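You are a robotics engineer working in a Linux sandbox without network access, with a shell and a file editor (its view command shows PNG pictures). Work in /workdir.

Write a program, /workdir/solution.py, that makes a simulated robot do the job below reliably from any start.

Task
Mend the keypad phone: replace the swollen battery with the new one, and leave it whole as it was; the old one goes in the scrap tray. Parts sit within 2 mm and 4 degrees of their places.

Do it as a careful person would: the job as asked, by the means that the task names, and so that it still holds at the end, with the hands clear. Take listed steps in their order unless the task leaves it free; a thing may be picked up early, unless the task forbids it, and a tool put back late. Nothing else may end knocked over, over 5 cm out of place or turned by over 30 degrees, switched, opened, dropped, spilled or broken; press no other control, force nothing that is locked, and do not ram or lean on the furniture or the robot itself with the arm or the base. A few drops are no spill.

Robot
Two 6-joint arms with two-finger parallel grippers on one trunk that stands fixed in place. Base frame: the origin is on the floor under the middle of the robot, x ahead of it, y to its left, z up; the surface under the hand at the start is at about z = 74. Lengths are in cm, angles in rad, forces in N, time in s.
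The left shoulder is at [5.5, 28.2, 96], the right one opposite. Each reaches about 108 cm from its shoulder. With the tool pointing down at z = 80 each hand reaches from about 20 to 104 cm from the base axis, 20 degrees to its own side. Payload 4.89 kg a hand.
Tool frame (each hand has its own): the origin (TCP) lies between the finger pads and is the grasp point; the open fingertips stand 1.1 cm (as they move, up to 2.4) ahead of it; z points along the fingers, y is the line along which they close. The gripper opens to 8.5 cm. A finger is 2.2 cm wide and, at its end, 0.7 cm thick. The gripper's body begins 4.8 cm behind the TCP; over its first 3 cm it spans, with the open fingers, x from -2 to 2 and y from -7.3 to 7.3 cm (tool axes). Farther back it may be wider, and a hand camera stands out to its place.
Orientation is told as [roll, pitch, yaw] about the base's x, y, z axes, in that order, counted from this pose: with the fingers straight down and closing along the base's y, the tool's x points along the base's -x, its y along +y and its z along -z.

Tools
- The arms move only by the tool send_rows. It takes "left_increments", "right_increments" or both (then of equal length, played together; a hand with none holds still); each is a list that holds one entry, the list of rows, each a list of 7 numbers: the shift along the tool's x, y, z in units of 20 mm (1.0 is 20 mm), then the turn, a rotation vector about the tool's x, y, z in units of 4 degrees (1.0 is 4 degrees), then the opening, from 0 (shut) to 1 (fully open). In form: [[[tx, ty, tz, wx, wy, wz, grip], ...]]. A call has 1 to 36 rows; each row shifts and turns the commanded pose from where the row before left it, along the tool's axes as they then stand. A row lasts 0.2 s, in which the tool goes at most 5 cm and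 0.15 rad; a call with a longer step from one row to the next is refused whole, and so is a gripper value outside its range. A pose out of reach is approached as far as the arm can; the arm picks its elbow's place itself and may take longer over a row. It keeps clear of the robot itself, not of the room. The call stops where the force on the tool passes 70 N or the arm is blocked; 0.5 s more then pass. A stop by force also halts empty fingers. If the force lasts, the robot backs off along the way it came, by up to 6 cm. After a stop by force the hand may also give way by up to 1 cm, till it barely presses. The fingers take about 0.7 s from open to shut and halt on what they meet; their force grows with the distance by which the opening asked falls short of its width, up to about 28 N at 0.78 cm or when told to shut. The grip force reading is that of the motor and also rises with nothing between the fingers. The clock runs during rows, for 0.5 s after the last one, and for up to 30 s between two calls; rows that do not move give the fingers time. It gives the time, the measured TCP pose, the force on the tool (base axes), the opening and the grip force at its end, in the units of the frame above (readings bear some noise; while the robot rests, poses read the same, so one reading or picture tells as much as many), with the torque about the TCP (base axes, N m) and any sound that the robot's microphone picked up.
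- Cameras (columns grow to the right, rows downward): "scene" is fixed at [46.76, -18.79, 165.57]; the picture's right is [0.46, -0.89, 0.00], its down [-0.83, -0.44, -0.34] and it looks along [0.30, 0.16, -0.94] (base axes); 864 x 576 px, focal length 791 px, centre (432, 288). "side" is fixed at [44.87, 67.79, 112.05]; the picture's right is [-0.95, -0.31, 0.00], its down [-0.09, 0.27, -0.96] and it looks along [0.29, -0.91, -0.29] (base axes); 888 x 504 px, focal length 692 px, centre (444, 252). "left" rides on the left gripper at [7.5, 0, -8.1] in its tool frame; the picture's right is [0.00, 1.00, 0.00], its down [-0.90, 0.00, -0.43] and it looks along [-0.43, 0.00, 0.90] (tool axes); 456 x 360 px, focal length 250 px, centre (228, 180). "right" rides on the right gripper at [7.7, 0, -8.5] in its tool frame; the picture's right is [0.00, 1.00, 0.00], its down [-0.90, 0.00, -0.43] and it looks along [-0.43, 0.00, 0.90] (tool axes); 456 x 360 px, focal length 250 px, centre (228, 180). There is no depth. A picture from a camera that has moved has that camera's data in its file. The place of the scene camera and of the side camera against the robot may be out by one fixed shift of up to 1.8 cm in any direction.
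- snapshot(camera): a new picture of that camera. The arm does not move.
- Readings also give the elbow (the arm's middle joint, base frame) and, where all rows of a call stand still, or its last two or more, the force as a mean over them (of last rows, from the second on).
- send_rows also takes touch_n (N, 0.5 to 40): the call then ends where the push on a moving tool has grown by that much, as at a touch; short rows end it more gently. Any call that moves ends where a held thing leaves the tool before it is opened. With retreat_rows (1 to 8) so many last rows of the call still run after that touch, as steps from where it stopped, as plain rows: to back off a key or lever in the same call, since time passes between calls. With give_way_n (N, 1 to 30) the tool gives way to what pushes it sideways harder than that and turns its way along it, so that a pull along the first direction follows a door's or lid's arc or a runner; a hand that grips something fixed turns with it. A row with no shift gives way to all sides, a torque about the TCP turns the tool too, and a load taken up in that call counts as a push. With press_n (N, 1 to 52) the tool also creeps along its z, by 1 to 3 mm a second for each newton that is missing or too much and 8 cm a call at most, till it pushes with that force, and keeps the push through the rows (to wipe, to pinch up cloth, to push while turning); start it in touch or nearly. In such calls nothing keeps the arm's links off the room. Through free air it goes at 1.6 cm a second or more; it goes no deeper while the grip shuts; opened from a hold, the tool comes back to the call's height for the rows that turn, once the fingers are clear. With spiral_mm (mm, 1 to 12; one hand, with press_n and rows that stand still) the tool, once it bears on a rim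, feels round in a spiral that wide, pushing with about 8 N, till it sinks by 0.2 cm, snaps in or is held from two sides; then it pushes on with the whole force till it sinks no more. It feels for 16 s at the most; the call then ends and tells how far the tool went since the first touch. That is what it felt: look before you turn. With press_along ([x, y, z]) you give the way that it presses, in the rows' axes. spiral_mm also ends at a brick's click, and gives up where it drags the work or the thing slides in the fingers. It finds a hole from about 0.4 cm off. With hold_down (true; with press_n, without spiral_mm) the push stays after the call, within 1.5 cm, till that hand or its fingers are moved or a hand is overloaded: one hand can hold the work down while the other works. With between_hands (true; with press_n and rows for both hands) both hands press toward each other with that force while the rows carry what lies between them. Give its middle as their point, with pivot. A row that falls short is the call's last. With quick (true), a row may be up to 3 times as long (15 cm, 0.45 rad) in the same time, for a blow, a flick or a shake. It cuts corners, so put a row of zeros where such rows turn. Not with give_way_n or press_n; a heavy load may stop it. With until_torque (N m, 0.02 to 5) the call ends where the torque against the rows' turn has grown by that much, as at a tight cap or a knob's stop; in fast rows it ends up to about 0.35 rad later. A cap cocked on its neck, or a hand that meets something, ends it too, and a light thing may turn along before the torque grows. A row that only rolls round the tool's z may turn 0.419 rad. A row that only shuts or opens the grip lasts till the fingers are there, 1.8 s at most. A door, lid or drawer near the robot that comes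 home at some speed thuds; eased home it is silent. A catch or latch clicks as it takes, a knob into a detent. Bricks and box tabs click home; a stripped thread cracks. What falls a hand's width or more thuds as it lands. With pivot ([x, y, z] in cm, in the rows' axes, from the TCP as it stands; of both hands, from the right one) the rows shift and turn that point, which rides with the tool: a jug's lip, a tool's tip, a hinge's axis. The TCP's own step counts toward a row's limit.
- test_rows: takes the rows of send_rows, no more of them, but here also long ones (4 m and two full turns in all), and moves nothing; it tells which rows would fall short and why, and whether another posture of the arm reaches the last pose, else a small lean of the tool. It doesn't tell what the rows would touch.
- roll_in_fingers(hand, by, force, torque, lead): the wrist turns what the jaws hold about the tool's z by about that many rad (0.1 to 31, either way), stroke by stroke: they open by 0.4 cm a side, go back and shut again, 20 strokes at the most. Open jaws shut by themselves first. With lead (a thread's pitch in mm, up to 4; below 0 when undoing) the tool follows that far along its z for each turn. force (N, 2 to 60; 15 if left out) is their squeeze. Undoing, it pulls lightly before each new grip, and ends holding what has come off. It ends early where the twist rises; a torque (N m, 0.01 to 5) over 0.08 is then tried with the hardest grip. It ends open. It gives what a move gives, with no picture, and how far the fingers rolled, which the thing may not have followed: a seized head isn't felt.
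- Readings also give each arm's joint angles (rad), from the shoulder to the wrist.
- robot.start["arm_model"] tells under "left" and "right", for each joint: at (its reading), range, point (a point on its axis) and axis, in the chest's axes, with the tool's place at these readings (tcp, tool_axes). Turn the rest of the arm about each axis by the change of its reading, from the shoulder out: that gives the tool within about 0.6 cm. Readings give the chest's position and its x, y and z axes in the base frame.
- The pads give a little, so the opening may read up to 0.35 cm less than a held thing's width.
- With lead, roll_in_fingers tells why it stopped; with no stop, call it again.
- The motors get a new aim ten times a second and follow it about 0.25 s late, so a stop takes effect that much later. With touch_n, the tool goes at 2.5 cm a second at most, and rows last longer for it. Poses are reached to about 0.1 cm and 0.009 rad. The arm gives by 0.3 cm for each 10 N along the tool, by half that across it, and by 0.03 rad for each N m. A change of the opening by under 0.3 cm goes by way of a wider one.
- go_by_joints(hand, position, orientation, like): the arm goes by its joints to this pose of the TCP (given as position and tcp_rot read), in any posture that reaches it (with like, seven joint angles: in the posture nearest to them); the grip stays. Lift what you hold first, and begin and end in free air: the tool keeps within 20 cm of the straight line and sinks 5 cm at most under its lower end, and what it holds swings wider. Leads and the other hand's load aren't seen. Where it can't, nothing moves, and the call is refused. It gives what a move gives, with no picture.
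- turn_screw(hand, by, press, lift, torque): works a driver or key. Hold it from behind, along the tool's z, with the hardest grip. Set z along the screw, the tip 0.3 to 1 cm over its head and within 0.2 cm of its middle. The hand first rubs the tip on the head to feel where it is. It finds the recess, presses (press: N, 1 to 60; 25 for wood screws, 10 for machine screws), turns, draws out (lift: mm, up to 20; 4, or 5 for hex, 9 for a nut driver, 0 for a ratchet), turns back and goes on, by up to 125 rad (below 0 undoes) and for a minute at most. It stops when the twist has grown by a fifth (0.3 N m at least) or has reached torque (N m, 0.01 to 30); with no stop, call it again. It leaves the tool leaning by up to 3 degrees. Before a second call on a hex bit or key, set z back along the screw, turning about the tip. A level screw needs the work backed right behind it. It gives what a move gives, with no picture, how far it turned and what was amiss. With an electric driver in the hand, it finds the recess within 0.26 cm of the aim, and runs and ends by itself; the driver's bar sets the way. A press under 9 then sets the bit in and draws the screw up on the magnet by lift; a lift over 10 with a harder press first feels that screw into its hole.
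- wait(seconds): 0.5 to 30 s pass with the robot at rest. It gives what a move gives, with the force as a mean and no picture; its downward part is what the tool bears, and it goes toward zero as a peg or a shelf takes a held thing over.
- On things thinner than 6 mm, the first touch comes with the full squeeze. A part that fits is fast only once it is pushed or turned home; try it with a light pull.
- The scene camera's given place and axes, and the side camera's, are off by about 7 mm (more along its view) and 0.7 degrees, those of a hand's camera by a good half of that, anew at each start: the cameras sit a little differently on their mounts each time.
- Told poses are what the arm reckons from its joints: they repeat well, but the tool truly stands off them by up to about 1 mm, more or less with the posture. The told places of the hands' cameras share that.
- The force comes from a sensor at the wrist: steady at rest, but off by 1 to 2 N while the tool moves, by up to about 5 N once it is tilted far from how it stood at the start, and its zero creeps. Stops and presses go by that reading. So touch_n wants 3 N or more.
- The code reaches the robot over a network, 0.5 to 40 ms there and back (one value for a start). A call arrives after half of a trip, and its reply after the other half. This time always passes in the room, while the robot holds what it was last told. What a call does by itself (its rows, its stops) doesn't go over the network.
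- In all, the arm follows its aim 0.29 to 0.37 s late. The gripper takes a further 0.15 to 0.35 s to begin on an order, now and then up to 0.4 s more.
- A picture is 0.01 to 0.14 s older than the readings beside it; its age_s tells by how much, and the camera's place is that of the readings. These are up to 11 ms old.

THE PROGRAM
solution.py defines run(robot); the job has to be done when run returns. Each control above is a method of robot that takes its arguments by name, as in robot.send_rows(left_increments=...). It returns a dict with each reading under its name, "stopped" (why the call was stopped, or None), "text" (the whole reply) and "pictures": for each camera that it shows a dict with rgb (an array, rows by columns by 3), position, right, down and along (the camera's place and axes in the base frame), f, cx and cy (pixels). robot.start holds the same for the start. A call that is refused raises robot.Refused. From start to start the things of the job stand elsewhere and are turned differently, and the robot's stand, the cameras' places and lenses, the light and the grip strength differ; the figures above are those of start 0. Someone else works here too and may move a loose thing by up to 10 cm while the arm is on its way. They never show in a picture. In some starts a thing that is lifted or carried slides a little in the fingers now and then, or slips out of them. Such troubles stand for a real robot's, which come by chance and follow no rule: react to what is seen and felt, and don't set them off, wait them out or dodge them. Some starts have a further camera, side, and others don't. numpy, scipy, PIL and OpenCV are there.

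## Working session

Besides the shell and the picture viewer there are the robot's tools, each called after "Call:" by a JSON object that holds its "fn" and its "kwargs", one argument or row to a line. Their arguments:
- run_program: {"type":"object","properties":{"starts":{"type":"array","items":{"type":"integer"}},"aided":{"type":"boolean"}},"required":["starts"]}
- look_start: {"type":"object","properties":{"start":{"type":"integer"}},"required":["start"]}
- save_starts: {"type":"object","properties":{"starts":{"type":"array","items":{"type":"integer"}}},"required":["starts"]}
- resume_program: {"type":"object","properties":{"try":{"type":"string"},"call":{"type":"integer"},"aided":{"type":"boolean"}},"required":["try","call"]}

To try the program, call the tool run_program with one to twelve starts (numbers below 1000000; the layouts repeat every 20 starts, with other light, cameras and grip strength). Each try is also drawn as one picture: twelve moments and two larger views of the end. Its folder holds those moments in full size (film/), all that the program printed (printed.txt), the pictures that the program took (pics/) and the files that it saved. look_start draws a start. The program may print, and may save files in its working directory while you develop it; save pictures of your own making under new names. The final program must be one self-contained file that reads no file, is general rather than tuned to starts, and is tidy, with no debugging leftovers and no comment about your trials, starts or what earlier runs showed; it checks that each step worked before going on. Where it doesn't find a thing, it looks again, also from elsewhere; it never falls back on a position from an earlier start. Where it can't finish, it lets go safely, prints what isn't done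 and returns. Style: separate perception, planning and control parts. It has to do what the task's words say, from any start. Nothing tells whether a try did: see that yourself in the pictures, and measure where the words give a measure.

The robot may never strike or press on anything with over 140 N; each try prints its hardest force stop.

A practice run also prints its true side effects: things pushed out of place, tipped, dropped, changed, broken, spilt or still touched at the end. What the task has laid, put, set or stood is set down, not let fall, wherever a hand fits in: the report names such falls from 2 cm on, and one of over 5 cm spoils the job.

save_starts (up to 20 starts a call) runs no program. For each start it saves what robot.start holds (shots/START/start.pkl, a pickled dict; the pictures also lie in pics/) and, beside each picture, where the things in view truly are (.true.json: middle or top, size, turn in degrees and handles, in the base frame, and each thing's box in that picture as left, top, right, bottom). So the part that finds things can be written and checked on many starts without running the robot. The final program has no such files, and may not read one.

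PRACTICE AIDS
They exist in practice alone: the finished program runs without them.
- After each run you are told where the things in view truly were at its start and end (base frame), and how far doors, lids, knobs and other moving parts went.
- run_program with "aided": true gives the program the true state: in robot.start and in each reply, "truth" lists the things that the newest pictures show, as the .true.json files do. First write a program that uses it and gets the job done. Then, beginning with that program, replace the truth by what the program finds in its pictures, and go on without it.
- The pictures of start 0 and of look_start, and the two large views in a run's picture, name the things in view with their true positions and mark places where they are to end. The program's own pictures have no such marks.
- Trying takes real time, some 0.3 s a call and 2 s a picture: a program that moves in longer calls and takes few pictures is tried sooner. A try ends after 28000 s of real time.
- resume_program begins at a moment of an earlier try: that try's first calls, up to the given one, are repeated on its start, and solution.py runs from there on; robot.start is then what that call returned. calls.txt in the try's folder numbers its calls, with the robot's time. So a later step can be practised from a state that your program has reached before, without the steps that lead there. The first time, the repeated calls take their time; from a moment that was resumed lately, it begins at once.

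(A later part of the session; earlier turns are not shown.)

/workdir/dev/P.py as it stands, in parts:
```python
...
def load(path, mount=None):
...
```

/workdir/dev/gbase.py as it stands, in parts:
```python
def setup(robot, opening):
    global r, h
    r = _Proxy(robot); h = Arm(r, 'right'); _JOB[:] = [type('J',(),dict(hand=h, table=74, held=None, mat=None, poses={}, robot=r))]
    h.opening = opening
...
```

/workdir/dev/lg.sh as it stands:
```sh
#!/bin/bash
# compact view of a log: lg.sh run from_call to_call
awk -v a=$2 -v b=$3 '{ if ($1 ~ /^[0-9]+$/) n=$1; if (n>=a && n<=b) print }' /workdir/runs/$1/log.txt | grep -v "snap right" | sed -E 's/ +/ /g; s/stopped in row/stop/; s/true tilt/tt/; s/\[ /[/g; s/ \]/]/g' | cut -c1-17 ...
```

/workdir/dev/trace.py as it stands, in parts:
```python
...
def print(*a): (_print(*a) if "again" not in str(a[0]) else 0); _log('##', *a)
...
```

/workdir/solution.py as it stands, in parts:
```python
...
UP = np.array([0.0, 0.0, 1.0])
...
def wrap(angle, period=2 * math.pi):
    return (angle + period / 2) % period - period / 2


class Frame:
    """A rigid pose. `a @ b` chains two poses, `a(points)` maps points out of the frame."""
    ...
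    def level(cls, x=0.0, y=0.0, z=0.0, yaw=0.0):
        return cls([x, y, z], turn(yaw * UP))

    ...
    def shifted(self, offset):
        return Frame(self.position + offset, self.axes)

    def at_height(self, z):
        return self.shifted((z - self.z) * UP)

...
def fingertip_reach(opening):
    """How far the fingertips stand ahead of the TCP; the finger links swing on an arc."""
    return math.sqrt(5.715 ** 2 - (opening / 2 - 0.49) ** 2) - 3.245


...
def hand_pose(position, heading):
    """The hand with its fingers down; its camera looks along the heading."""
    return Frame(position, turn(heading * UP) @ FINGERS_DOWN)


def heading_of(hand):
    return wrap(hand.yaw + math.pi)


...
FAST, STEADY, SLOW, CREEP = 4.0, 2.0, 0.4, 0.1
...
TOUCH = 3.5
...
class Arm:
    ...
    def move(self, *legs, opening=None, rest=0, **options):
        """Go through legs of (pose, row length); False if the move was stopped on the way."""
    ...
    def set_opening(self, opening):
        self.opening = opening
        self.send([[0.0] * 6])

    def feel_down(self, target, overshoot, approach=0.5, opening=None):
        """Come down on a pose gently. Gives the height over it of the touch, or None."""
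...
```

Call:
{"fn": "run_program", "kwargs": {
  "starts": [7,14,5,16],
  "aided": true
}}

```text
start 7: the program ran to its end; ended at 343 s after 208 calls; force stops 0; side effects: none; picture: runs/068_start7/film.png
truly, at the start (base frame, cm): keypad phone middle [71.2, 5.6, 75.0], turned -113.0 degrees; new battery middle [73.0, 20.4, 75.6], turned -108.0 degrees; yellow back cover middle [70.7, 4.3, 75.5], turned -113.0 degrees; scrap top [77.5, -12.0, 74.4], turned -90.0 degrees; nose piece middle [61.2, 35.0, 75.6], turned -90.0 degrees; ball bearing middle [61.2, 42.0, 75.5], turned -90.0 degrees; collet middle [67.5, 35.0, 75.1], turned -90.0 degrees; chuck body middle [67.5, 42.0, 75.4], turned -90.0 degrees; grey parts board middle [71.0, 38.5, 75.4], turned -90.0 degrees; knurled chuck nut middle [74.0, 38.5, 75.3], turned -90.0 degrees; tool housing middle [80.5, 35.0, 79.0], turned -90.0 degrees; battery board middle [73.0, 20.4, 74.6], turned -108.0 degrees; winding rod middle [80.6, 41.9, 79.2], turned -90.0 degrees; scrap tray middle [77.5, -12.0, 75.2], turned -90.0 degrees
truly, at the end (base frame, cm): keypad phone middle [71.3, 5.5, 75.0], turned -113.0 degrees; new battery middle [70.7, 4.2, 75.3], turned -113.0 degrees; yellow back cover middle [70.7, 4.3, 75.5], turned -113.0 degrees; swollen battery middle [77.6, -12.1, 74.7], turned 90.0 degrees; scrap top [77.5, -12.0, 74.4], turned -90.0 degrees; ball bearing middle [61.2, 42.0, 75.5], turned -90.0 degrees; nose piece middle [61.2, 35.0, 75.6], turned -90.0 degrees; chuck body middle [67.5, 42.0, 75.4], turned -90.0 degrees; collet middle [67.5, 35.0, 75.1], turned -90.0 degrees; grey parts board middle [71.0, 38.5, 75.4], turned -90.0 degrees; grey parts board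 middle [71.0, 68.5, 74.6], turned -90.0 degrees; knurled chuck nut middle [74.0, 38.5, 75.3], turned -90.0 degrees; winding rod middle [80.6, 41.9, 79.2], turned -90.0 degrees; cleaned phone frame middle [81.0, -57.3, 75.7], turned -90.0 degrees
The phone has its new battery and is closed; the old one is in the scrap tray.

start 14: the program ran to its end; ended at 401 s after 220 calls; force stops 0; side effects: none; picture: runs/068_start14/film.png
truly, at the start (base frame, cm): keypad phone middle [77.4, 2.9, 75.0], turned -126.0 degrees; new battery middle [69.5, 20.7, 75.6], turned -103.0 degrees; yellow back cover middle [76.5, 1.7, 75.5], turned -126.0 degrees; scrap top [77.5, -12.0, 74.4], turned -90.0 degrees; tool housing middle [80.5, 35.0, 79.0], turned -90.0 degrees; winding rod middle [80.6, 41.9, 79.2], turned -90.0 degrees; collet middle [67.5, 35.0, 75.1], turned -90.0 degrees; nose piece middle [61.2, 35.0, 75.6], turned -90.0 degrees; knurled chuck nut middle [74.0, 38.5, 75.3], turned -90.0 degrees; chuck body middle [67.5, 42.0, 75.4], turned -90.0 degrees; ball bearing middle [61.2, 42.0, 75.5], turned -90.0 degrees; grey parts board middle [71.0, 38.5, 75.4], turned -90.0 degrees; battery board middle [69.5, 20.7, 74.6], turned -103.0 degrees; scrap tray middle [77.5, -12.0, 75.2], turned -90.0 degrees; leaflet middle [98.4, 53.5, 87.3], turned -90.0 degrees; gearbox middle [80.5, 65.0, 76.6], turned -90.0 degrees
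truly, at the end (base frame, cm): keypad phone middle [77.4, 2.4, 75.0], turned -125.0 degrees; new battery middle [76.7, 1.2, 75.3], turned -125.0 degrees; yellow back cover middle [76.6, 1.2, 75.5], turned -125.0 degrees; swollen battery middle [77.6, -12.0, 74.7], turned 90.0 degrees; scrap top [77.5, -12.0, 74.4], turned -90.0 degrees; ball bearing middle [61.2, 42.0, 75.5], turned -90.0 degrees; nose piece middle [61.2, 35.0, 75.6], turned -90.0 degrees; chuck body middle [67.5, 42.0, 75.4], turned -90.0 degrees; collet middle [67.5, 35.0, 75.1], turned -90.0 degrees; grey parts board middle [71.0, 38.5, 75.4], turned -90.0 degrees; grey parts board middle [71.0, 68.5, 74.6], turned -90.0 degrees; knurled chuck nut middle [74.0, 38.5, 75.3], turned -90.0 degrees; winding rod middle [80.6, 41.9, 79.2], turned -90.0 degrees; cleaned phone frame middle [81.0, -57.3, 75.7], turned -90.0 degrees
The phone has its new battery and is closed; the old one is in the scrap tray.

start 5: the program ran to its end; ended at 508 s after 334 calls; force stops 0; side effects: none; picture: runs/068_start5/film.png
truly, at the start (base frame, cm): keypad phone middle [72.4, -5.6, 75.0], turned -81.0 degrees; new battery middle [78.5, 9.7, 75.6], turned -97.0 degrees; yellow back cover middle [72.6, -7.0, 75.5], turned -81.0 degrees; scrap top [77.5, -22.0, 74.4], turned -90.0 degrees; nose piece middle [61.2, 25.0, 75.6], turned -90.0 degrees; ball bearing middle [61.2, 32.0, 75.5], turned -90.0 degrees; collet middle [67.5, 25.0, 75.1], turned -90.0 degrees; scrap tray middle [77.5, -22.0, 75.2], turned -90.0 degrees; chuck body middle [67.5, 32.0, 75.4], turned -90.0 degrees; grey parts board middle [71.0, 28.5, 75.4], turned -90.0 degrees; knurled chuck nut middle [74.0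, 28.5, 75.3], turned -90.0 degrees; tool housing middle [80.5, 25.0, 79.0], turned -90.0 degrees; winding rod middle [80.6, 31.9, 79.2], turned -90.0 degrees; battery board middle [78.5, 9.7, 74.6], turned -97.0 degrees; cleaned phone frame middle [81.0, -67.3, 75.7], turned -90.0 degrees
truly, at the end (base frame, cm): keypad phone middle [72.2, -5.7, 75.0], turned -81.0 degrees; new battery middle [72.5, -7.1, 75.3], turned -81.0 degrees; yellow back cover middle [72.4, -7.0, 75.5], turned -81.0 degrees; swollen battery middle [77.4, -22.1, 74.7], turned 90.0 degrees; scrap top [77.5, -22.0, 74.4], turned -90.0 degrees; ball bearing middle [61.2, 32.0, 75.5], turned -90.0 degrees; grey parts board middle [71.0, 58.5, 74.6], turned -90.0 degrees; chuck body middle [67.5, 32.0, 75.4], turned -90.0 degrees; nose piece middle [61.2, 25.0, 75.6], turned -90.0 degrees; scrap tray middle [77.5, -22.0, 75.2], turned -90.0 degrees; collet middle [67.5, 25.0, 75.1], turned -90.0 degrees; gearbox middle [80.5, 55.0, 76.6], turned -90.0 degrees; grey parts board middle [71.0, 28.5, 75.4], turned -90.0 degrees
The phone has its new battery and is closed; the old one is in the scrap tray.

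start 16: the program ran to its end; ended at 466 s after 271 calls; force stops 0; side effects: kp seal is still touched; picture: runs/068_start16/film.png
truly, at the start (base frame, cm): keypad phone middle [66.4, 3.3, 75.0], turned -104.0 degrees; new battery middle [78.6, 12.5, 75.6], turned -58.0 degrees; yellow back cover middle [66.0, 2.0, 75.5], turned -104.0 degrees; scrap top [77.5, -22.0, 74.4], turned -90.0 degrees; tool housing middle [80.5, 25.0, 79.0], turned -90.0 degrees; winding rod middle [80.6, 31.9, 79.2], turned -90.0 degrees; knurled chuck nut middle [74.0, 28.5, 75.3], turned -90.0 degrees; chuck body middle [67.5, 32.0, 75.4], turned -90.0 degrees; nose piece middle [61.2, 25.0, 75.6], turned -90.0 degrees; grey parts board middle [71.0, 28.5, 75.4], turned -90.0 degrees; ball bearing middle [61.2, 32.0, 75.5], turned -90.0 degrees; battery board middle [78.6, 12.5, 74.6], turned -58.0 degrees; leaflet middle [98.4, 43.5, 87.3], turned -90.0 degrees; gearbox middle [80.5, 55.0, 76.6], turned -90.0 degrees; scrap tray middle [77.5, -22.0, 75.2], turned -90.0 degrees; grey parts board middle [71.0, 58.5, 74.6], turned -90.0 degrees
truly, at the end (base frame, cm): keypad phone middle [66.6, 3.4, 75.0], turned -103.0 degrees; new battery middle [66.3, 2.0, 75.3], turned -103.0 degrees; battery seal middle [48.8, -37.4, 99.7], turned -111.0 degrees; yellow back cover middle [77.8, -1.6, 74.5], turned -103.0 degrees; swollen battery middle [77.5, -21.9, 74.7], turned 90.0 degrees; scrap top [77.5, -22.0, 74.4], turned -90.0 degrees; ball bearing middle [61.2, 32.0, 75.5], turned -90.0 degrees; grey parts board middle [71.0, 58.5, 74.6], turned -90.0 degrees; chuck body middle [67.5, 32.0, 75.4], turned -90.0 degrees; nose piece middle [61.2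, 25.0, 75.6], turned -90.0 degrees; scrap tray middle [77.5, -22.0, 75.2], turned -90.0 degrees; collet middle [67.5, 25.0, 75.1], turned -90.0 degrees; gearbox middle [80.5, 55.0, 76.6], turned -90.0 degrees; grey parts board middle [71.0, 28.5, 75.4], turned -90.0 degrees
Stopped at fitting the seal: the seal is nowhere to be seen.
Not done: fitting the seal; fitting the back cover.
```

```bash
cd /workdir && python3 dev/sm.py 068 | cut -c1-800; dev/lg.sh 068_start16 118 235 | cut -c1-150 | grep -v "find seal: None" | head -120
```

```text
068_start5 COV <pop> [@28 INJECT back cover f=0.31] COV 0.10 COV LOO <pop> FREE across FREE liftoff !left@70 FREE liftoff FREE SCRAP -0.01 SCRAP NB 0.14 NB SE [@114 did not shut on seal.] SE slide [@121 had no room around seal.] !left@122 SE search [@158 seal could not be measured.] SE search [@192 seal could not be measured.] SE search search [@230 seal could not be measured.] SE search [@246 seal could not be measured.] SE [@255 INJECT seal f=0.45] SE [@263 INJECT seal f=0.26] SE SE 0.37 SE press <snap> SE BC [@298 INJECT back cover f=0.19] BC layout 0.07 BC [@317 INJECT back cover f=0.92] BC <snap> 0.01 BC
068_start7 COV <pop> [@28 INJECT back cover f=0.14] !left@31 COV -0.06 COV LOO <pop> FREE across FREE liftoff FREE SCRAP -0.01 SCRAP NB fetch layout -0.00 NB 0.16 NB SE [@132 INJECT seal f=0.63] SE layout 0.40 NB SE [@150 INJECT seal f=0.78] SE [@158 INJECT seal f=0.08] SE 0.60 SE press <snap> SE BC [@183 INJECT back cover f=0.76] BC [@191 INJECT back cover f=0.83] BC <snap> 0.04 BC
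068_start14 COV <pop> [@28 INJECT back cover f=0.38] COV 0.11 COV LOO <pop> FREE across FREE liftoff FREE SCRAP 0.04 SCRAP NB 0.04 NB SE [@104 INJECT seal f=0.44] SE layout SE [@118 did not shut on seal.] SE layout 0.09 NB SE [@134 INJECT seal f=0.09] SE [@142 INJECT seal f=0.88] SE layout -0.02 NB SE 0.59 SE press <snap> SE BC [@177 INJECT back cover f=0.33] BC layout 0.09 BC [@194 INJECT back cover f=0.38] BC layout 0.10 BC <snap> -0.00 BC
068_start16 COV <pop> [@28 INJECT back cover f=0.49] COV slide [@37 had no room around back cover.] COV slide [@46 had no room around back cover.] COV slide [@55 had no room around back cover.] !left@56 COV [@61 INJECT back cover f=0.06] COV 0.23 COV LOO <pop> FREE across FREE liftoff !left@102 FREE liftoff !left@113 FREE liftoff FREE SCRAP 0.06 SCRAP NB fetch layout !left@159 NB [@169 did not shut on new b.] NB layout 1.02 NB [@183 did not shut on new b.] NB layout 0.42 NB 0.09 NB SE slide [@214 had no room around seal.] SE slide [@223 had no room around seal.] SE slide [@232 had no room around seal.] SE search search [@269 Stopped at fitting seal: seal is nowhere to be seen.] [@269 Not done: fitting seal; fitting back cover.]
 find old battery: None q=[0.0, 0.0, 0.0, 0.0, 0.0, 0.0, 0.0, 0.0, 0.0, 0.0, 0.0, 0.0, 0.0, 0.0, 0.0]
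 119 [213.9] r n=13 p=[66.35 2.12 81.01] F=[-0.4 -0.1 0.2] w=8.53 gf=0.0 
 find seal: [66.34 2.11 75.2] yaw 167.2 tilt 0.0 ERR [0.08 -0.09 0.2] +0.2 tt 7 q=[0.88, 0.61, 0.88, 0.88, 0.88]
 find phone: [66.37 2.08 74.] yaw -102.8 tilt 0.0 ERR [-0.06 0.07 -0.] +0.2 tt 0 q=[0.56, 0.49, 0.48, 0.55, 1.0]
 find back cover: [77.33 -1.92 74.] yaw -103.5 tilt 0.0 ERR [-0.1 0.11 -0.] -0.5 tt 0 q=[1.0]
lift_seal_off
 121 [217.7] r n=13 p=[66.32 2.12 80.99] F=[-0.7 -0.1 0.3] w=7.53 gf=0.1 
 122 [220.9] r n=13 touch_n p=[66.36 2.14 76.25] F=[0.1 0. 0.4] w=7.53 gf=0.1 
 123 [222.2] r n=1 p=[66.35 2.12 76.16] F=[-0.2 -0.3 1.] w=6.32 gf=1.9 
 124 [224.1] r n=6 p=[77.27 -1.99 77.09] F=[-0.4 -0.4 0.4] w=6.23 gf=0.5 
 125 [225.8] r n=5 touch_n p=[77.28 -1.97 75.99] F=[-0.3 -0.2 1.3] w=6.23 gf=0.5 
 126 [226.9] r n=1 p=[77.28 -1.97 75.99] F=[-0.3 0. 0.8] w=7.53 gf=0.0 
 127 [228.2] r n=3 p=[77.2 -1.97 81.04] F=[-0.3 0. -0.1] w=7.53 gf=0.1 
free_battery old battery
 128 [229.7] r n=4 p=[66.34 2.12 81.06] F=[0.1 -0.2 0.1] w=8.53 gf=0.1 
 find old battery: [66.13 2.24 75.2] yaw 167.1 tilt 0.0 ERR [-0.02 -0.05 -0.] +0.1 tt 0 q=[0.96]
 find seal: [77.28 -2.01 75.05] yaw 166.8 tilt 0.0 ERR [0.04 -0.08 0.05] -0.2 tt 0 q=[0.89, 0.94, 0.89, 0.89, 0.89]
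scrap_old_battery
 130 [231.1] r n=2 p=[66.16 2.24 80.93] F=[-0.1 -0.3 0.6] w=8.53 gf=0.0 
 find old battery: [66.12 2.23 75.2] yaw 167.1 tilt 0.0 ERR [-0.02 -0.04 -0.] +0.1 tt 0 q=[0.96]
take old battery
 132 [234.1] r n=11 touch_n p=[66.1 2.27 77.29] F=[-0.2 -0.2 0.6] w=6.63 gf=0.1 
 133 [236.1] r n=1 p=[66.12 2.26 77.3] F=[0.1 -0.4 0.5] w=5.61 gf=25.8 
 134 [240.2] r n=17 p=[79.61 -22.17 79.01] F=[-0.1 0. -0.1] w=5.61 gf=26.1 
 find scrap tray: [77.53 -21.93 74.] yaw 0.2 tilt 0.0 ERR [-0.07 0.03 -0.] +0.2 tt 0 q=[1.0]
lower
 136 [241.6] r n=3 p=[77.54 -21.9 79.06] F=[0.3 -0.3 0.3] w=5.61 gf=25.4 
 137 [244.9] r n=16 touch_n p=[77.55 -21.91 76.56] F=[-0.3 -0.3 1.4] w=5.61 gf=25.6 stop 14 TOUCH
 -> lower 0.059899312573350016 
 138 [246.2] r n=1 p=[77.54 -21.91 76.56] F=[-0.2 -0.3 0.5] w=6.6 gf=0.1 
 139 [247.5] r n=3 p=[77.51 -21.91 80.93] F=[-0.5 -0.3 -0.3] w=6.6 gf=0.0 
scrap_old_battery
 140 [248.6] r n=2 p=[77.52 -21.91 80.94] F=[-0.3 -0.2 0.2] w=8.53 gf=0.0 
 find old battery: [77.52 -21.84 74.4] yaw 90.5 tilt 0.0 ERR [0.06 -0.02 -0.] +0.5 tt 0 q=[1.0]
 find scrap tray: [77.51 -21.94 74.] yaw 0.2 tilt 0.0 ERR [-0.06 0.01 -0.] +0.2 tt 0 q=[0.99]
fit new battery
 142 [252.9] r n=17 p=[78.05 12.01 81.01] F=[-0.5 -0.3 0.2] w=8.53 gf=0.1 
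 find new battery: [78.61 12.59 75.3] yaw -57.8 tilt 0.0 ERR [-0.07 0.06 -0.] +0.2 tt 0 q=[0.9, 0.9, 0.9, 0.9, 0.9]
 144 [254.2] r n=2 p=[77.99 12.07 80.96] F=[-0.3 -0.2 0.8] w=8.53 gf=0.0 
 find new battery: [78.64 12.58 75.3] yaw -57.9 tilt 0.0 ERR [-0.05 0.07 -0.] +0.1 tt 0 q=[0.9, 0.9, 0.9, 0.9, 0.9]
fetch new battery
let_go
 146 [258.7] r n=18 p=[49.83 -41.99 101.92] F=[-0.5 -0.2 0.] w=8.53 gf=0.0 
calibrate phone
 147 [262.8] l n=16 p=[66.25 1.94 81.1] F=[-0.5 0.4 0.] w=8.49 gf=0.0 
 148 snap left
 find phone: [66.72 1.75 74.] yaw -102.8 tilt 0.0 ERR [0.18 0.49 -0.] +0.2 tt 0 q=[0.48, 0.48, 0.48, 0.48, 0.48, 0.2, 0.16, 0.25, 0.22, 0.48, 1.0]
 149 [264.4] l n=3 p=[60.45 6.15 84.03] F=[-0.3 -0.2 0.2] w=8.49 gf=0.0 
 150 snap left
 151 [268.9] l n=18 p=[67.11 3.64 85.03] F=[-0.3 0.5 0.1] w=8.49 gf=0.0 
 152 snap left
 153 [271.4] l n=9 p=[66.99 2.75 82.04] F=[-0.5 0.4 0.2] w=8.49 gf=0.1 
 154 snap left
 CAL [1.0, 1.0, 1.0, 0.99] [0.48 -0.11 -0.41 -0.58 -0.21 0.16]
 155 [275.6] l n=16 p=[78.62 12.6 80.93] F=[-0.7 -0.1 0.] w=8.49 gf=0.1 
 156 snap left
 find new battery: [78.66 12.49 75.3] yaw -58.3 tilt 0.0 ERR [0.04 0.05 -0.] -0.3 tt 0 q=[0.9, 0.9, 0.9, 0.9, 0.9]
take new battery
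 157 [278.5] l n=10 touch_n p=[78.61 12.48 77.67] F=[-0.3 0.1 0.1] w=4.99 gf=0.1 
 158 [280.5] l n=1 p=[78.61 12.48 77.69] F=[-0.4 0.1 0.4] w=3.6 gf=25.7 
lay_out new battery
lower
 159 [283.3] l n=17 p=[71.82 1.04 79.33] F=[-0.6 0.1 0.1] w=0.0 gf=5.1 stop 11 the held thing left the tool; the commanded pose is now the measured on
 160 [284.2] l n=1 p=[71.81 1.11 79.38] F=[-0.3 0.3 0.3] w=0.0 gf=21.4 
let_go
 161 [285.1] l n=1 p=[71.8 1.11 81.03] F=[-0.4 0. 0.2] w=0.0 gf=21.1 
 162 [289.2] l n=17 p=[44.69 51.8 102.09] F=[-0.4 0.1 0.1] w=0.0 gf=21.4 
## Trying again: the new battery slipped from the fingers.
let_go
fit new battery
 163 [292.9] r n=15 p=[71.8 1.07 80.9] F=[-0.3 -0.3 0.4] w=8.53 gf=0.1 
 find new battery: [72.94 2.57 75.07] yaw -79.8 tilt 21.4 ERR [0.05 0.13 1.07] +0.2 tt 22 q=[0.34, 0.38, 0.35, 0.37, 0.39, 0.93]
 165 [294.2] r n=2 p=[72.91 2.57 80.97] F=[-0.5 -0.2 0.4] w=8.53 gf=0.0 
 find new battery: [72.96 2.56 75.13] yaw -79.9 tilt 21.9 ERR [0.06 0.15 1.13] +0.1 tt 22 q=[0.9]
 find phone: [66.28 2.04 74.] yaw -102.8 tilt 0.0 ERR [-0. -0. -0.] +0.2 tt 0 q=[0.6, 0.59, 0.6, 0.97, 0.6]
take new battery
 167 [298.4] r n=17 touch_n p=[71.97 2.86 77.68] F=[-1.6 -0.3 -0.1] w=4.99 gf=0.0 stop 17 TOUCH
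 168 [299.2] r n=1 p=[71.97 2.87 77.92] F=[-1.4 0.1 -0.9] w=4.99 gf=0.1 
 169 [300.8] r n=1 p=[71.97 2.87 77.93] F=[-1.2 0. -1.] w=0.0 gf=20.8 
## Trying again: the fingers did not shut on the new battery.
let_go
 170 [301.9] r n=2 p=[71.96 2.87 80.97] F=[-1.3 0.4 -1.2] w=0.0 gf=20.9 
fit new battery
 171 [303.4] r n=4 p=[72.89 2.51 80.99] F=[-0.5 0.1 0.2] w=8.53 gf=0.0 
 find new battery: [73.03 2.59 75.12] yaw -80.3 tilt 21.8 ERR [0.03 0.13 1.12] +0.7 tt 22 q=[0.9]
 find phone: [66.3 2.05 74.] yaw -102.8 tilt 0.0 ERR [-0.01 0.01 -0.] +0.2 tt 0 q=[0.62, 0.62, 0.62, 0.97, 0.62]
take new battery
 173 [309.1] r n=24 touch_n p=[72.49 2.68 76.6] F=[-2. 0.7 1.] w=6.63 gf=0.2 
 174 [311.0] r n=1 p=[72.44 2.72 76.73] F=[-1.7 -0.3 4.] w=5.64 gf=25.0 
lay_out new battery
lower
 175 [314.6] r n=14 p=[65.26 -10.04 80.74] F=[0. 0.2 -0.4] w=5.64 gf=25.7 
 176 [317.7] r n=22 touch_n p=[65.22 -10.02 76.74] F=[-0.4 0.1 0.6] w=5.61 gf=25.3 stop 13 TOUCH
 -> lower 1.0200240804564942 
 177 [319.4] r n=1 p=[65.22 -10.01 76.78] F=[-0.5 0.2 0.4] w=6.6 gf=0.1 
 178 [320.7] r n=3 p=[65.19 -10. 81.09] F=[-0.6 -0.2 -0.1] w=6.6 gf=0.0 
fit new battery
 179 [324.0] r n=13 p=[65.2 -9.98 81.06] F=[-0.1 0.3 -0.2] w=8.53 gf=0.0 
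 find new battery: [65.02 -9.82 74.57] yaw -105.4 tilt 15.9 ERR [-0.01 0.12 0.57] +0.6 tt 15 q=[0.72, 0.73, 0.72, 0.71, 0.73, 0.71, 0.74, 0.73, 0.71, 
take new battery
 181 [328.7] r n=18 touch_n p=[64.4 -9.73 76.84] F=[-1.5 0.9 0.9] w=4.99 gf=0.4 stop 18 TOUCH
 182 [329.6] r n=1 p=[64.42 -9.63 77.05] F=[-1.1 0. -0.1] w=4.99 gf=0.0 
 183 [331.3] r n=1 p=[64.42 -9.65 77.05] F=[-1.4 0.3 -0.5] w=0.0 gf=21.3 
## Trying again: the fingers did not shut on the new battery.
let_go
 184 [332.4] r n=2 p=[64.4 -9.66 80.94] F=[-1.5 -0.2 -0.7] w=0.0 gf=20.6 
fit new battery
 185 [333.7] r n=3 p=[65.08 -9.81 81.] F=[-0.8 0.2 -0.1] w=8.53 gf=0.2 
 find new battery: [66.6 -10. 74.65] yaw -102.4 tilt 11.5 ERR [-0.03 0.1 0.65] +0.6 tt 9 q=[0.26, 0.46, 0.46, 0.46, 0.46, 0.46, 0.89]
 187 [335.0] r n=2 p=[66.56 -10.02 81.] F=[-1.1 -0.2 0.2] w=8.53 gf=0.0 
 find new battery: [66.62 -10.07 74.73] yaw -102.5 tilt 9.6 ERR [0.05 0.14 0.73] +0.5 tt 9 q=[0.88]
take new battery
 189 [338.8] r n=15 touch_n p=[66.47 -10.29 76.55] F=[-0.7 -0.4 0.5] w=5.05 gf=0.0 
 190 [341.3] r n=1 p=[66.44 -10.29 76.63] F=[-0.6 -0.4 1.2] w=3.63 gf=26.0 
lay_out new battery
lower
 191 [343.5] r n=7 p=[65.26 -9.97 80.4] F=[-0.2 -0.3 -0.1] w=3.63 gf=26.0 
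 192 [346.8] r n=20 touch_n p=[65.27 -9.92 76.33] F=[-0.4 -0.2 1.6] w=3.63 gf=26.1 stop 14 TOUCH
 -> lower 0.4194104908220595 
 193 [348.1] r n=1 p=[65.27 -9.92 76.32] F=[-0.9 -0.3 0.9] w=4.99 gf=0.0 
```

```bash
cd /workdir && dev/lg.sh 068_start16 194 236 | cut -c1-150; echo; dev/lg.sh 068_start5 66 130 | cut -c1-150 | awk '/^lift_seal_off/{c++} c>=2' | grep -v -E "scrap|old batt|new batt" ; python3 - <<'E'
import pickle, cv2, numpy as np, glob
ims=[]
for r,n in (('068_start16',180),('068_start16',209),('068_start16',227),('068_start5',111),('068_start5',117),('068_start5',124)):
    f=sorted(glob.glob(f'runs/{r}/s*.pkl')); f=[x for x in f if int(x[-7:-4])>=n-1][0]; print(f)
    ims.append(pickle.load(open(f,'rb'))['pic']['rgb'])
im=np.vstack([np.hstack(ims[:3]),np.hstack(ims[3:])])
cv2.imwrite('/tmp/m.png',im[...,::-1])
E
```

```text
 194 [349.4] r n=3 p=[65.29 -9.92 81.03] F=[-0.4 0.1 -0.4] w=4.99 gf=0.0 
fit new battery
 195 [351.2] r n=2 p=[65.28 -9.92 81.04] F=[-0.6 0.1 -0.2] w=8.53 gf=0.1 
 find new battery: [65.36 -9.86 74.] yaw -102.7 tilt 0.0 ERR [-0.05 0.05 -0.] +0.3 tt 0 q=[0.89, 0.89, 0.89, 0.89, 0.89]
take new battery
 197 [354.6] r n=13 touch_n p=[65.33 -9.93 76.4] F=[-0.7 -0.2 0.4] w=4.99 gf=0.0 
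 198 [356.8] r n=1 p=[65.33 -9.93 76.41] F=[-0.8 0.2 0.4] w=3.6 gf=25.5 
insert new battery
 199 [360.1] r n=13 p=[67.15 6.19 79.25] F=[-0.6 -0.5 -0.1] w=3.6 gf=25.9 
 held[-0.03 0.03 0.] new battery: [67.21 6.28 76.84] yaw -102.7 tilt 0.3 ERR [-0.08 -0.01 0.04] +0.3 tt 0 q=[0.86, 0.86, 0.86, 0.86, 0.88]
 find phone: [66.34 2.06 74.] yaw -102.7 tilt 0.0 ERR [-0.04 0.05 -0.] +0.3 tt 0 q=[1.0]
lower
 201 [361.8] r n=4 p=[66.25 1.98 79.3] F=[-0.5 0.4 0.] w=3.6 gf=25.4 
 202 [365.3] r n=17 touch_n p=[66.29 1.99 77.5] F=[-0.1 -0.2 0.3] w=3.6 gf=25.9 stop 15 TOUCH
 -> lower 0.08989625948731828 
 203 [366.6] r n=1 p=[66.29 1.99 77.5] F=[-0.4 -0.2 0.] w=4.99 gf=0.1 
 204 [367.7] r n=2 p=[66.34 1.98 81.01] F=[-0.6 -0.1 -0.1] w=4.99 gf=0.0 
fit new battery
 205 [368.8] r n=2 p=[66.35 2.08 81.] F=[-0.5 0. 0.2] w=8.53 gf=0.1 
 find new battery: [66.36 2.07 75.] yaw -102.7 tilt 0.0 ERR [-0.08 0.04 -0.] +0.3 tt 0 q=[0.9, 0.9, 0.9, 0.9, 0.9]
 find phone: [66.33 2.07 74.] yaw -102.8 tilt 0.0 ERR [-0.05 0.04 -0.] +0.2 tt 0 q=[1.0]
fit seal
 207 [372.3] r n=13 p=[77.3 -2. 80.97] F=[-1.1 0. 0.] w=8.53 gf=0.0 
 find seal: [71.75 -6.95 74.] yaw 158.0 tilt 0.0 ERR [-0.03 -0.06 -0.] -0.0 tt 0 q=[1.0]
 209 [373.8] r n=3 p=[71.79 -6.94 80.95] F=[-0.4 -0.1 0.3] w=8.53 gf=0.1 
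 find seal: [71.72 -6.96 74.] yaw 158.2 tilt 0.0 ERR [-0. -0.04 -0.] +0.2 tt 0 q=[1.0]
take seal
 find phone: [66.3 2.08 74.] yaw -102.7 tilt 0.0 ERR [-0.04 0. -0.] +0.3 tt 0 q=[1.0]
 find scrap tray: [77.45 -20.31 74.] yaw 0.0 tilt 0.0 ERR [-1.69 -0.05 -0.] +0.0 tt 0 q=[0.67, 0.67, 0.67, 0.67, 0.67, 0.69]
slide seal
 211 [376.0] r n=2 p=[71.69 -7.01 80.99] F=[-0.3 0.1 0.2] w=0.25 gf=0.0 
 212 [380.6] r n=27 touch_n p=[71.74 -6.92 77.29] F=[-0.6 0. 0.6] w=0.19 gf=0.0 stop 20 TOUCH
 213 [381.7] r n=2 p=[71.77 -6.88 77.26] F=[-0.6 0.6 4.] w=0.0 gf=1.4 
 214 [383.0] r n=4 touch_n p=[71.14 -6.74 77.28] F=[-1.9 0.6 4.5] w=0.12 gf=2.4 stop 4 TOUCH
## Trying again: the fingers had no room around the seal.
let_go
 215 [384.1] r n=2 p=[71.27 -6.78 80.72] F=[-0.6 -0.3 -0.8] w=0.0 gf=1.1 
fit seal
 216 [385.9] r n=2 p=[70.71 -6.5 80.94] F=[-0.3 -0.1 0.] w=8.49 gf=0.1 
 find seal: [74.13 -8. 73.99] yaw 158.9 tilt 5.4 ERR [0.1 -0.06 -0.01] -0.1 tt 0 q=[0.0, 0.81, 0.0, 0.0, 0.0, 1.0]
 218 [387.2] r n=2 p=[74.15 -8.02 80.94] F=[-0.5 0. 0.1] w=8.49 gf=0.1 
 find seal: [74.31 -8.06 74.] yaw 158.8 tilt 0.0 ERR [-0.09 -0.07 -0.] -0.2 tt 0 q=[0.97, 0.97]
take seal
 find phone: [66.33 2.07 74.] yaw -102.7 tilt 0.0 ERR [-0.04 0.04 -0.] +0.3 tt 0 q=[1.0]
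 find scrap tray: [77.56 -20.47 74.] yaw 0.3 tilt 0.0 ERR [-1.53 0.06 -0.] +0.3 tt 0 q=[0.68, 0.68, 0.38, 0.68, 0.68, 0.68, 0.68, 0.37, 0.68, 0.68, 0.
slide seal
 220 [389.5] r n=2 p=[74.34 -8.05 80.98] F=[-0.7 -0.1 0.] w=0.28 gf=0.1 
 221 [394.1] r n=27 touch_n p=[74.29 -7.99 77.28] F=[-0.6 0.4 0.2] w=0.03 gf=1.1 stop 20 TOUCH
 222 [395.2] r n=2 p=[74.29 -8. 77.27] F=[-0.9 2. 4.1] w=0.03 gf=0.0 
 223 [397.3] r n=7 touch_n p=[73.38 -10.29 77.3] F=[0.6 2.9 4.2] w=0.0 gf=0.1 
## Trying again: the fingers had no room around the seal.
let_go
 224 [398.4] r n=2 p=[73.28 -10.36 80.92] F=[-0.5 -0.1 -0.4] w=0.31 gf=0.1 
fit seal
 225 [400.1] r n=2 p=[73.56 -9.99 80.99] F=[-0.2 -0.3 -0.2] w=8.53 gf=0.0 
 find seal: [76.93 -11.35 74.] yaw 161.9 tilt 0.0 ERR [-0.01 -0.06 -0.] -0.1 tt 0 q=[0.79, 1.0, 0.79, 1.0, 1.0]
 227 [401.4] r n=2 p=[76.96 -11.42 80.98] F=[-0.6 0.1 0.2] w=8.53 gf=0.1 
 find seal: [76.93 -11.36 74.] yaw 161.7 tilt 0.0 ERR [-0.02 -0.05 -0.] -0.3 tt 0 q=[0.94, 0.93, 0.93, 0.94, 0.94]
take seal
 find phone: None (true [66.6, 3.4, 75.0] -103.0 t0) q=[0.0, 0.0, 0.0, 0.0, 0.0, 0.0]
 find scrap tray: [77.71 -21.85 74.] yaw 0.0 tilt 0.0 ERR [-0.15 0.21 -0.] +0.0 tt 0 q=[0.76, 0.76, 0.83, 0.75, 0.76, 0.75, 0.73, 0.72, 0.72, 0.72, 0.
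slide seal
 229 [404.2] r n=2 p=[76.95 -11.42 81.] F=[-0.8 0. 0.1] w=0.37 gf=0.1 
 230 [409.0] r n=27 touch_n p=[76.96 -11.42 77.29] F=[-0.6 0.1 -0.1] w=0.0 gf=5.5 stop 21 TOUCH
 231 [410.1] r n=2 p=[76.95 -11.44 77.28] F=[-1. -0.7 3.8] w=0.0 gf=1.1 
 232 [411.6] r n=4 touch_n p=[75.5 -11.45 77.28] F=[2. -0.2 2.5] w=0.0 gf=0.9 
## Trying again: the fingers had no room around the seal.
let_go
 233 [412.7] r n=2 p=[75.44 -11.36 80.88] F=[-0.4 -0.2 -0.6] w=0.0 gf=1.0 
fit seal
 234 [414.4] r n=2 p=[75.7 -11.31 80.94] F=[-0.4 0.3 -0.1] w=8.49 gf=0.1 
 find seal: None (true [75.7, -7.0, 78.8] 127.0 t74) q=[0.0, 0.0, 0.0, 0.0, 0.0, 0.0, 0.0, 0.0, 0.0, 0.0, 0.0, 0.0, 0.0, 0.0, 0.0]
search seal
 236 [416.7] r n=5 p=[78.73 -11.34 94.02] F=[-0.3 0.1 -0.3] w=8.49 gf=0.0 

lift_seal_off
 78 [142.0] r n=13 p=[72.42 -7.03 81.05] F=[-0.1 -0.3 0.] w=7.51 gf=0.0 
 79 [145.2] r n=13 touch_n p=[72.45 -7.01 76.28] F=[-0.1 -0.2 0.4] w=7.51 gf=0.0 
 80 [146.5] r n=1 p=[72.46 -7.02 76.17] F=[-0.2 -0.4 -0.3] w=6.28 gf=2.1 
 81 [148.3] r n=6 p=[61.93 -10.59 77.14] F=[-0.5 -0.5 0.2] w=6.24 gf=0.0 
 82 [149.9] r n=5 touch_n p=[62.01 -10.58 76.07] F=[-0.3 -0.5 0.7] w=6.24 gf=0.3 
 83 [151.2] r n=1 p=[62.02 -10.58 76.07] F=[-0.2 -0.4 0.2] w=7.51 gf=0.0 
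 84 [152.4] r n=3 p=[61.97 -10.57 81.] F=[-0.4 -0.7 -0.1] w=7.51 gf=0.1 
 85 [153.9] r n=4 p=[72.45 -6.98 81.02] F=[-0.8 -0.3 -0.3] w=8.52 gf=0.1 
 find seal: [61.94 -10.67 75.07] yaw -170.5 tilt 0.0 ERR [0.07 0.06 0.07] +0.5 tt 0 q=[0.78, 0.79, 0.94, 0.78, 0.79]
 87 [155.2] r n=2 p=[72.44 -6.99 81.01] F=[-0.2 -0.5 -0.2] w=8.52 gf=0.0 
 89 [158.2] r n=11 touch_n p=[72.41 -7. 77.28] F=[-0.6 -0.5 0.] w=6.64 gf=0.1 
 90 [160.0] r n=1 p=[72.41 -7. 77.31] F=[-0.4 -0.1 0.] w=5.6 gf=44.5 
 91 [163.8] r n=16 p=[79.4 -22.67 78.94] F=[-0.2 -0.2 -0.7] w=5.6 gf=44.7 
lower
 93 [165.2] r n=3 p=[77.48 -22. 79.02] F=[0.2 -1. -0.2] w=5.6 gf=44.4 
 94 [168.5] r n=16 touch_n p=[77.5 -22. 76.5] F=[-0.3 -0.2 0.6] w=5.6 gf=44.2 stop 14 TOUCH
 -> lower -0.009961611924325098 
 95 [169.7] r n=1 p=[77.5 -22. 76.5] F=[-0.4 -0.2 -0.1] w=6.57 gf=0.0 
 96 [171.0] r n=3 p=[77.47 -21.99 81.] F=[-0.8 -0.1 -0.5] w=6.57 gf=0.1 
 97 [172.0] r n=2 p=[77.48 -22. 81.01] F=[-0.1 -0.2 -0.7] w=8.52 gf=0.1 
 99 [175.4] r n=12 p=[78.09 9.29 81.05] F=[-0.6 -0.3 0.] w=8.52 gf=0.0 
 101 [178.4] r n=11 touch_n p=[78.35 9.76 77.78] F=[-0.4 -0.3 0.1] w=5.04 gf=0.1 
 102 [180.4] r n=1 p=[78.35 9.76 77.82] F=[-0.2 -0.5 0.] w=3.6 gf=44.4 
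 103 [183.3] r n=11 p=[71.71 -2.8 79.47] F=[-0.3 -0.2 -0.1] w=3.6 gf=44.5 
 find phone: [72.45 -7.01 74.02] yaw -80.2 tilt 0.0 ERR [0.04 0.02 0.02] +0.8 tt 0 q=[1.0]
lower
 105 [184.9] r n=4 p=[72.53 -7.04 79.39] F=[-0.3 -0.4 -0.4] w=3.6 gf=44.7 
 106 [188.3] r n=17 touch_n p=[72.51 -7.01 77.66] F=[0.1 0.2 0.4] w=3.6 gf=44.6 stop 14 TOUCH
 -> lower 0.14000000000000057 
 107 [189.5] r n=1 p=[72.51 -7.01 77.66] F=[0. -0.7 0.2] w=4.97 gf=0.1 
 108 [190.6] r n=2 p=[72.52 -7. 81.] F=[-0.1 -0.4 0.2] w=4.97 gf=0.1 
 109 [192.2] r n=2 p=[72.43 -7.04 81.] F=[-0.1 0.1 0.1] w=8.52 gf=0.1 
 find phone: [72.4 -7.01 74.02] yaw -80.3 tilt 0.0 ERR [0.03 -0.03 0.02] +0.7 tt 0 q=[1.0]
fit seal
 111 [195.7] r n=13 p=[61.96 -10.72 81.05] F=[-0.5 -0.3 -0.1] w=8.52 gf=0.0 
 find seal: [61.97 -10.53 75.07] yaw -170.0 tilt 0.0 ERR [0.02 -0.08 0.07] +1.0 tt 0 q=[1.0]
take seal
 113 [198.4] r n=10 touch_n p=[62.01 -10.48 77.54] F=[-0.4 -0.6 0.1] w=5.53 gf=0.1 
 114 [199.9] r n=1 p=[62. -10.48 77.57] F=[-0.2 0.2 0.3] w=3.04 gf=0.4 
## Trying again: the fingers did not shut on the seal.
let_go
 115 [200.9] r n=2 p=[61.95 -10.5 80.96] F=[-0.1 -0.2 -0.4] w=3.12 gf=1.8 
fit seal
 116 [202.6] r n=2 p=[61.96 -10.5 80.99] F=[-0.2 0.1 -0.3] w=8.52 gf=0.0 
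 find seal: [61.86 -10.54 75.07] yaw -169.4 tilt 0.0 ERR [0.03 -0.07 0.07] +0.6 tt 0 q=[1.0]
take seal
 find phone: [72.36 -6.84 74.02] yaw -80.3 tilt 0.0 ERR [-0.15 -0.03 0.02] +0.7 tt 0 q=[0.81, 0.81, 0.81, 0.81, 0.81, 0.81, 0.81, 0.81, 0.81, 0.81, 0.
slide seal
 118 [204.9] r n=2 p=[61.87 -10.53 81.02] F=[-0.1 0.2 -0.2] w=0.23 gf=0.1 
 119 [208.9] r n=24 touch_n p=[61.88 -10.52 78.37] F=[-0.6 0.2 0.5] w=0.23 gf=0.2 stop 17 TOUCH
 120 [210.0] r n=2 p=[61.91 -10.51 78.34] F=[-0.8 -0.4 4.6] w=0.0 gf=5.5 
 121 [211.4] r n=4 touch_n p=[61.94 -9.02 78.33] F=[0.1 -1.9 3.8] w=0.0 gf=5.7 
## Trying again: the fingers had no room around the seal.
let_go
 122 [212.5] r n=2 p=[61.85 -9.04 79.46] F=[-0.2 -0.3 -0.5] w=0.23 gf=0.1 stop 2 the held thing left the tool; the commanded pose is now the measured 
fit seal
 123 [213.7] r n=3 p=[61.9 -9.32 81.01] F=[-0.2 -0.8 -0.5] w=8.52 gf=0.0 
 find seal: [66.32 -13.46 76.43] yaw -170.6 tilt 26.3 ERR [-2.37 1.12 1.13] -16.6 tt 67 q=[0.57, 0.56, 0.56, 0.6, 0.57, 1.0]
 125 [215.3] r n=3 p=[66.33 -13.51 81.03] F=[-0.1 -0.4 0.1] w=8.52 gf=0.0 
 find seal: [70.66 -17.81 76.22] yaw -154.7 tilt 3.6 ERR [-0.42 2.23 1.32] -58.7 tt 83 q=[0.0, 0.67, 0.67, 0.67, 0.63, 0.67, 0.67, 0.77, 0.69, 0.73, 0
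 127 [217.0] r n=3 p=[70.64 -17.84 81.05] F=[-0.7 -0.2 -0.1] w=8.52 gf=0.0 
 find seal: None (true [73.0, -21.7, 78.8] -141.0 t40) q=[0.44, 0.44, 0.42, 0.39, 0.39, 0.45, 0.42, 0.41, 0.47, 0.44, 0.55, 0.55, 0.55, 0.54, 0.0, 0.5
search seal
 129 [219.2] r n=5 p=[73.6 -17.79 94.09] F=[-0.4 -0.3 -0.1] w=8.52 gf=0.1 
 find seal: None (true [74.8, -22.6, 91.7] -127.0 t73) q=[0.0, 0.0, 0.0, 0.0, 0.0, 0.0, 0.0, 0.0, 0.0, 0.0, 0.0, 0.0, 0.0, 0.0, 0.0, 0.0, 0.0, 0.0, 0.
runs/068_start16/s180.pkl
runs/068_start16/s208.pkl
runs/068_start16/s226.pkl
runs/068_start5/s110.pkl
runs/068_start5/s117.pkl
runs/068_start5/s124.pkl
```

View /tmp/m.png

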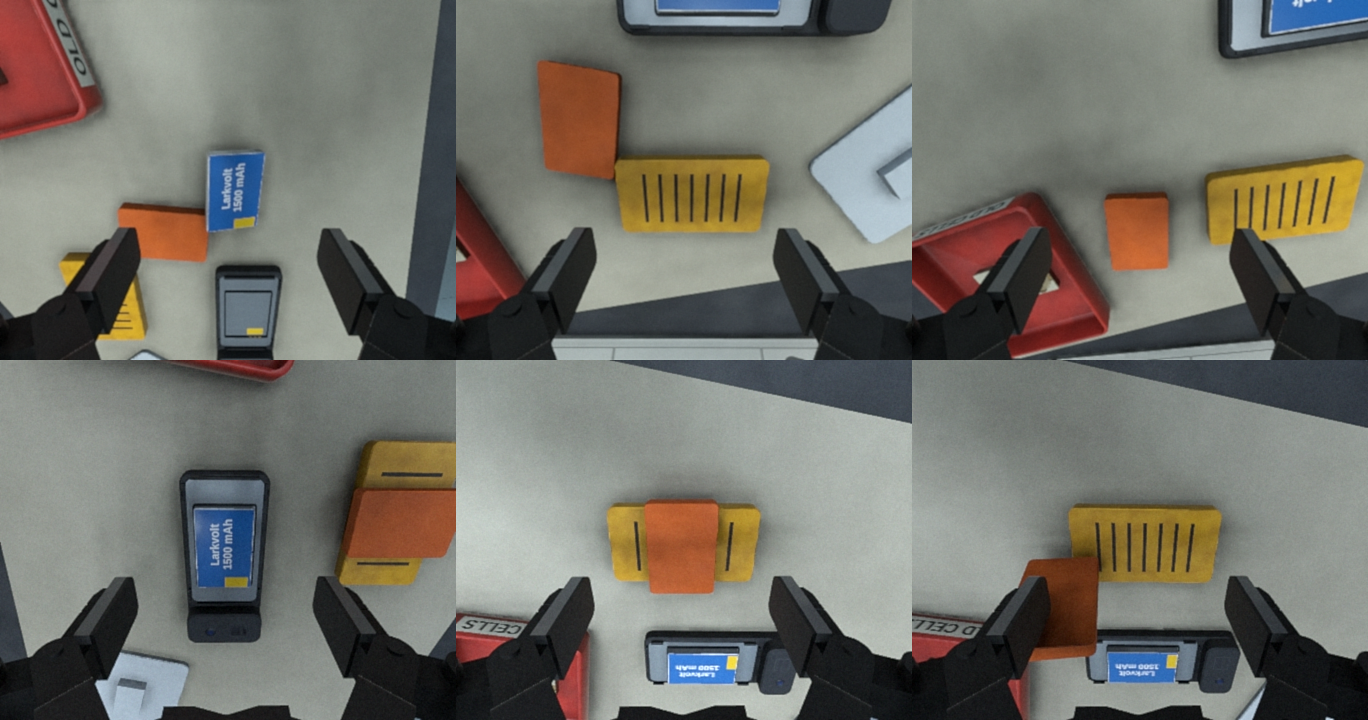

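```bash
cd /workdir && cat dev/gbase.py; cat dev/g4.py | head -40
```

```text
def setup(robot, opening):
    global r, h
    r = _Proxy(robot); h = Arm(r, 'right'); _JOB[:] = [type('J',(),dict(hand=h, table=74, held=None, mat=None, poses={}, robot=r))]
    h.opening = opening
def S(tag):
    r.snapshot(camera='right')
    t = r.truth.get('battery seal'); b = r.truth.get('keypad phone')
    print(tag, 't', round(r.last['clock'],1), 'p', h.pose.position, 'w', h.width, 'gf', r.last['right_grip_force'], 'F', r.last['right_force'], 'seal', t and (h.pose.inverse()(t['centre']), t['foot_top_z'], t['size'], t['yaw'], t['tilt']), 'ph', b and b['centre'], h.heard)
    return t and Frame.level(*t['centre'][:2], t['foot_top_z'][0], math.radians(t['yaw']))
def raw(*steps):
    """steps: (target, opening) one row each"""
    rows = []
    for target, opening in steps:
        rows.append([*map(float, h.rows(h.aim, target, 5.0)[0]), opening/FULLY_OPEN]); h.aim = target; h.opening = opening
    h.read(r.send_rows(right_increments=[rows]))
def B(name='swollen battery'):
    r.snapshot(camera='right'); t = r.truth[name]; return Frame.level(*t['centre'][:2], t['foot_top_z'][0], math.radians(t['yaw'])), t
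def run(robot):
    setup(robot, 8.5)
    name = 'swollen battery'
    for force, step, way in ((4, 0.25, (3.2, -1.35)), (4, 0.25, (2.5, 0)), (5, 0.4, (-2.5, -1))):
        b, t = B(name); ph = r.truth['keypad phone']
        target = hand_pose(b.position + (0.6 + fingertip_reach(0))*UP, heading_of(h.aim))
        h.move((target.at_height(81), STEADY), opening=0.3)
        ht = h.feel_down(target, 0.5, 0.8)
        s = h.aim; e = s.shifted([*way, 0])
        h.send([[0.0]*6]*2 + h.rows(s, e, step), press_n=force); h.aim = h.pose
        F = r.last['right_force']; z = h.pose.z; print(r.last['text'].split('chest axes')[-1].split('\n')[1:-1], r.last['stopped'])
        h.move((h.aim.at_height(81), 1.0), opening=0.3); h.set_opening(8.5)
        c, t2 = B(name)
        print(force, 'touch', ht, 'F', F, z, 'moved', c.position - b.position, round(math.degrees(wrap(c.yaw-b.yaw))), t['tilt'], t2['tilt'], ph['centre'], r.truth['keypad phone']['centre'])
```

```bash
cd /workdir && cat > dev/g5.py <<'E'
def run(robot):
    setup(robot, 8.5)
    name = 'battery seal'
    home = None
    for heading, opening, shut, off in ((math.pi/2, 7.4, 5.7, 0), (math.pi/2, 7.4, 5.2, 0), (math.pi/2, 7.4, 5.7, 1.2), (math.pi/2, 7.4, 5.2, 1.2), (0, 5.5, 3.0, 1.2), (0, 5.5, 3.0, 2.3), (0, 5.5, 3.0, -2.3), (0, 5.5, 3.4, 2.3)):
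        b, t = B(name)
        if t['tilt'] > 5: print('askew', t); break
        hd = b.yaw + heading; hd = heading_of(h.aim) + wrap(hd - heading_of(h.aim), math.pi)
        hd = 0.45 + wrap(hd - 0.45, math.pi)
        target = hand_pose(b.position + (0.12 + fingertip_reach(shut+0.1))*UP, hd) @ Frame.level(off)
        h.move((target.at_height(81), STEADY), opening=opening)
        ok = h.move((target, SLOW), touch_n=TOUCH)
        h.set_opening(shut); w0 = (h.width, r.last['right_grip_force'])
        h.move((h.aim.shifted(3*UP), 1.0), (h.aim.shifted([-6, 0, 3]), STEADY), (h.aim.shifted([0, 0, 3]), STEADY), rest=10)
        c, t2 = B(name); w1 = (h.width, r.last['right_grip_force'])
        ht = h.feel_down(target.shifted([-0.7,0.3,0]), 0.3, 0.6)
        h.set_opening(8.5); h.move((h.aim.at_height(81), STEADY))
        e, t3 = B(name)
        print(round(heading,1), shut, off, ok, w0, w1, 'held z', t2['foot_top_z'], 'tilt', t2['tilt'], 'down', ht and round(ht,2), 'after', e.position - b.position, t3['tilt'], round(math.degrees(wrap(e.yaw-b.yaw))))
E
cat src/*.py dev/trace.py dev/gbase.py dev/g5.py > solution.py
```

```text
(no output)
```

Call:
{"fn": "resume_program", "kwargs": {
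  "try": "068_start16",
  "call": 227,
  "aided": true
}}

```text
start 16: the program crashed; ended at 401 s after 0 calls; force stops 0; side effects: none; picture: runs/069_start16/film.png
truly, at the start (base frame, cm): keypad phone middle [66.4, 3.3, 75.0], turned -104.0 degrees; new battery middle [78.6, 12.5, 75.6], turned -58.0 degrees; yellow back cover middle [66.0, 2.0, 75.5], turned -104.0 degrees; scrap top [77.5, -22.0, 74.4], turned -90.0 degrees; tool housing middle [80.5, 25.0, 79.0], turned -90.0 degrees; winding rod middle [80.6, 31.9, 79.2], turned -90.0 degrees; knurled chuck nut middle [74.0, 28.5, 75.3], turned -90.0 degrees; chuck body middle [67.5, 32.0, 75.4], turned -90.0 degrees; nose piece middle [61.2, 25.0, 75.6], turned -90.0 degrees; grey parts board middle [71.0, 28.5, 75.4], turned -90.0 degrees; ball bearing middle [61.2, 32.0, 75.5], turned -90.0 degrees; battery board middle [78.6, 12.5, 74.6], turned -58.0 degrees; leaflet middle [98.4, 43.5, 87.3], turned -90.0 degrees; gearbox middle [80.5, 55.0, 76.6], turned -90.0 degrees; scrap tray middle [77.5, -22.0, 75.2], turned -90.0 degrees; grey parts board middle [71.0, 58.5, 74.6], turned -90.0 degrees
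truly, at the end (base frame, cm): keypad phone middle [66.6, 3.4, 75.0], turned -103.0 degrees; new battery middle [66.3, 2.0, 75.3], turned -103.0 degrees; battery seal middle [76.9, -11.4, 74.4], turned 162.0 degrees; yellow back cover middle [77.8, -1.6, 74.5], turned -103.0 degrees; swollen battery middle [77.5, -21.9, 74.7], turned 90.0 degrees; scrap top [77.5, -22.0, 74.4], turned -90.0 degrees; scrap tray middle [77.5, -22.0, 75.2], turned -90.0 degrees; leaflet middle [102.0, -7.2, 87.3], turned -103.0 degrees; battery board middle [78.6, 12.5, 74.6], turned -58.0 degrees; tool housing middle [80.5, 25.0, 79.0], turned -90.0 degrees; ball bearing middle [61.2, 32.0, 75.5], turned -90.0 degrees; grey parts board middle [71.0, 58.5, 74.6], turned -90.0 degrees; nose piece middle [61.2, 25.0, 75.6], turned -90.0 degrees; knurled chuck nut middle [74.0, 28.5, 75.3], turned -90.0 degrees; chuck body middle [67.5, 32.0, 75.4], turned -90.0 degrees; grey parts board middle [71.0, 28.5, 75.4], turned -90.0 degrees
Traceback (most recent call last):
  File "solution.py", line 1683, in run
    b, t = B(name)
           ^
NameError: name 'B' is not defined
```

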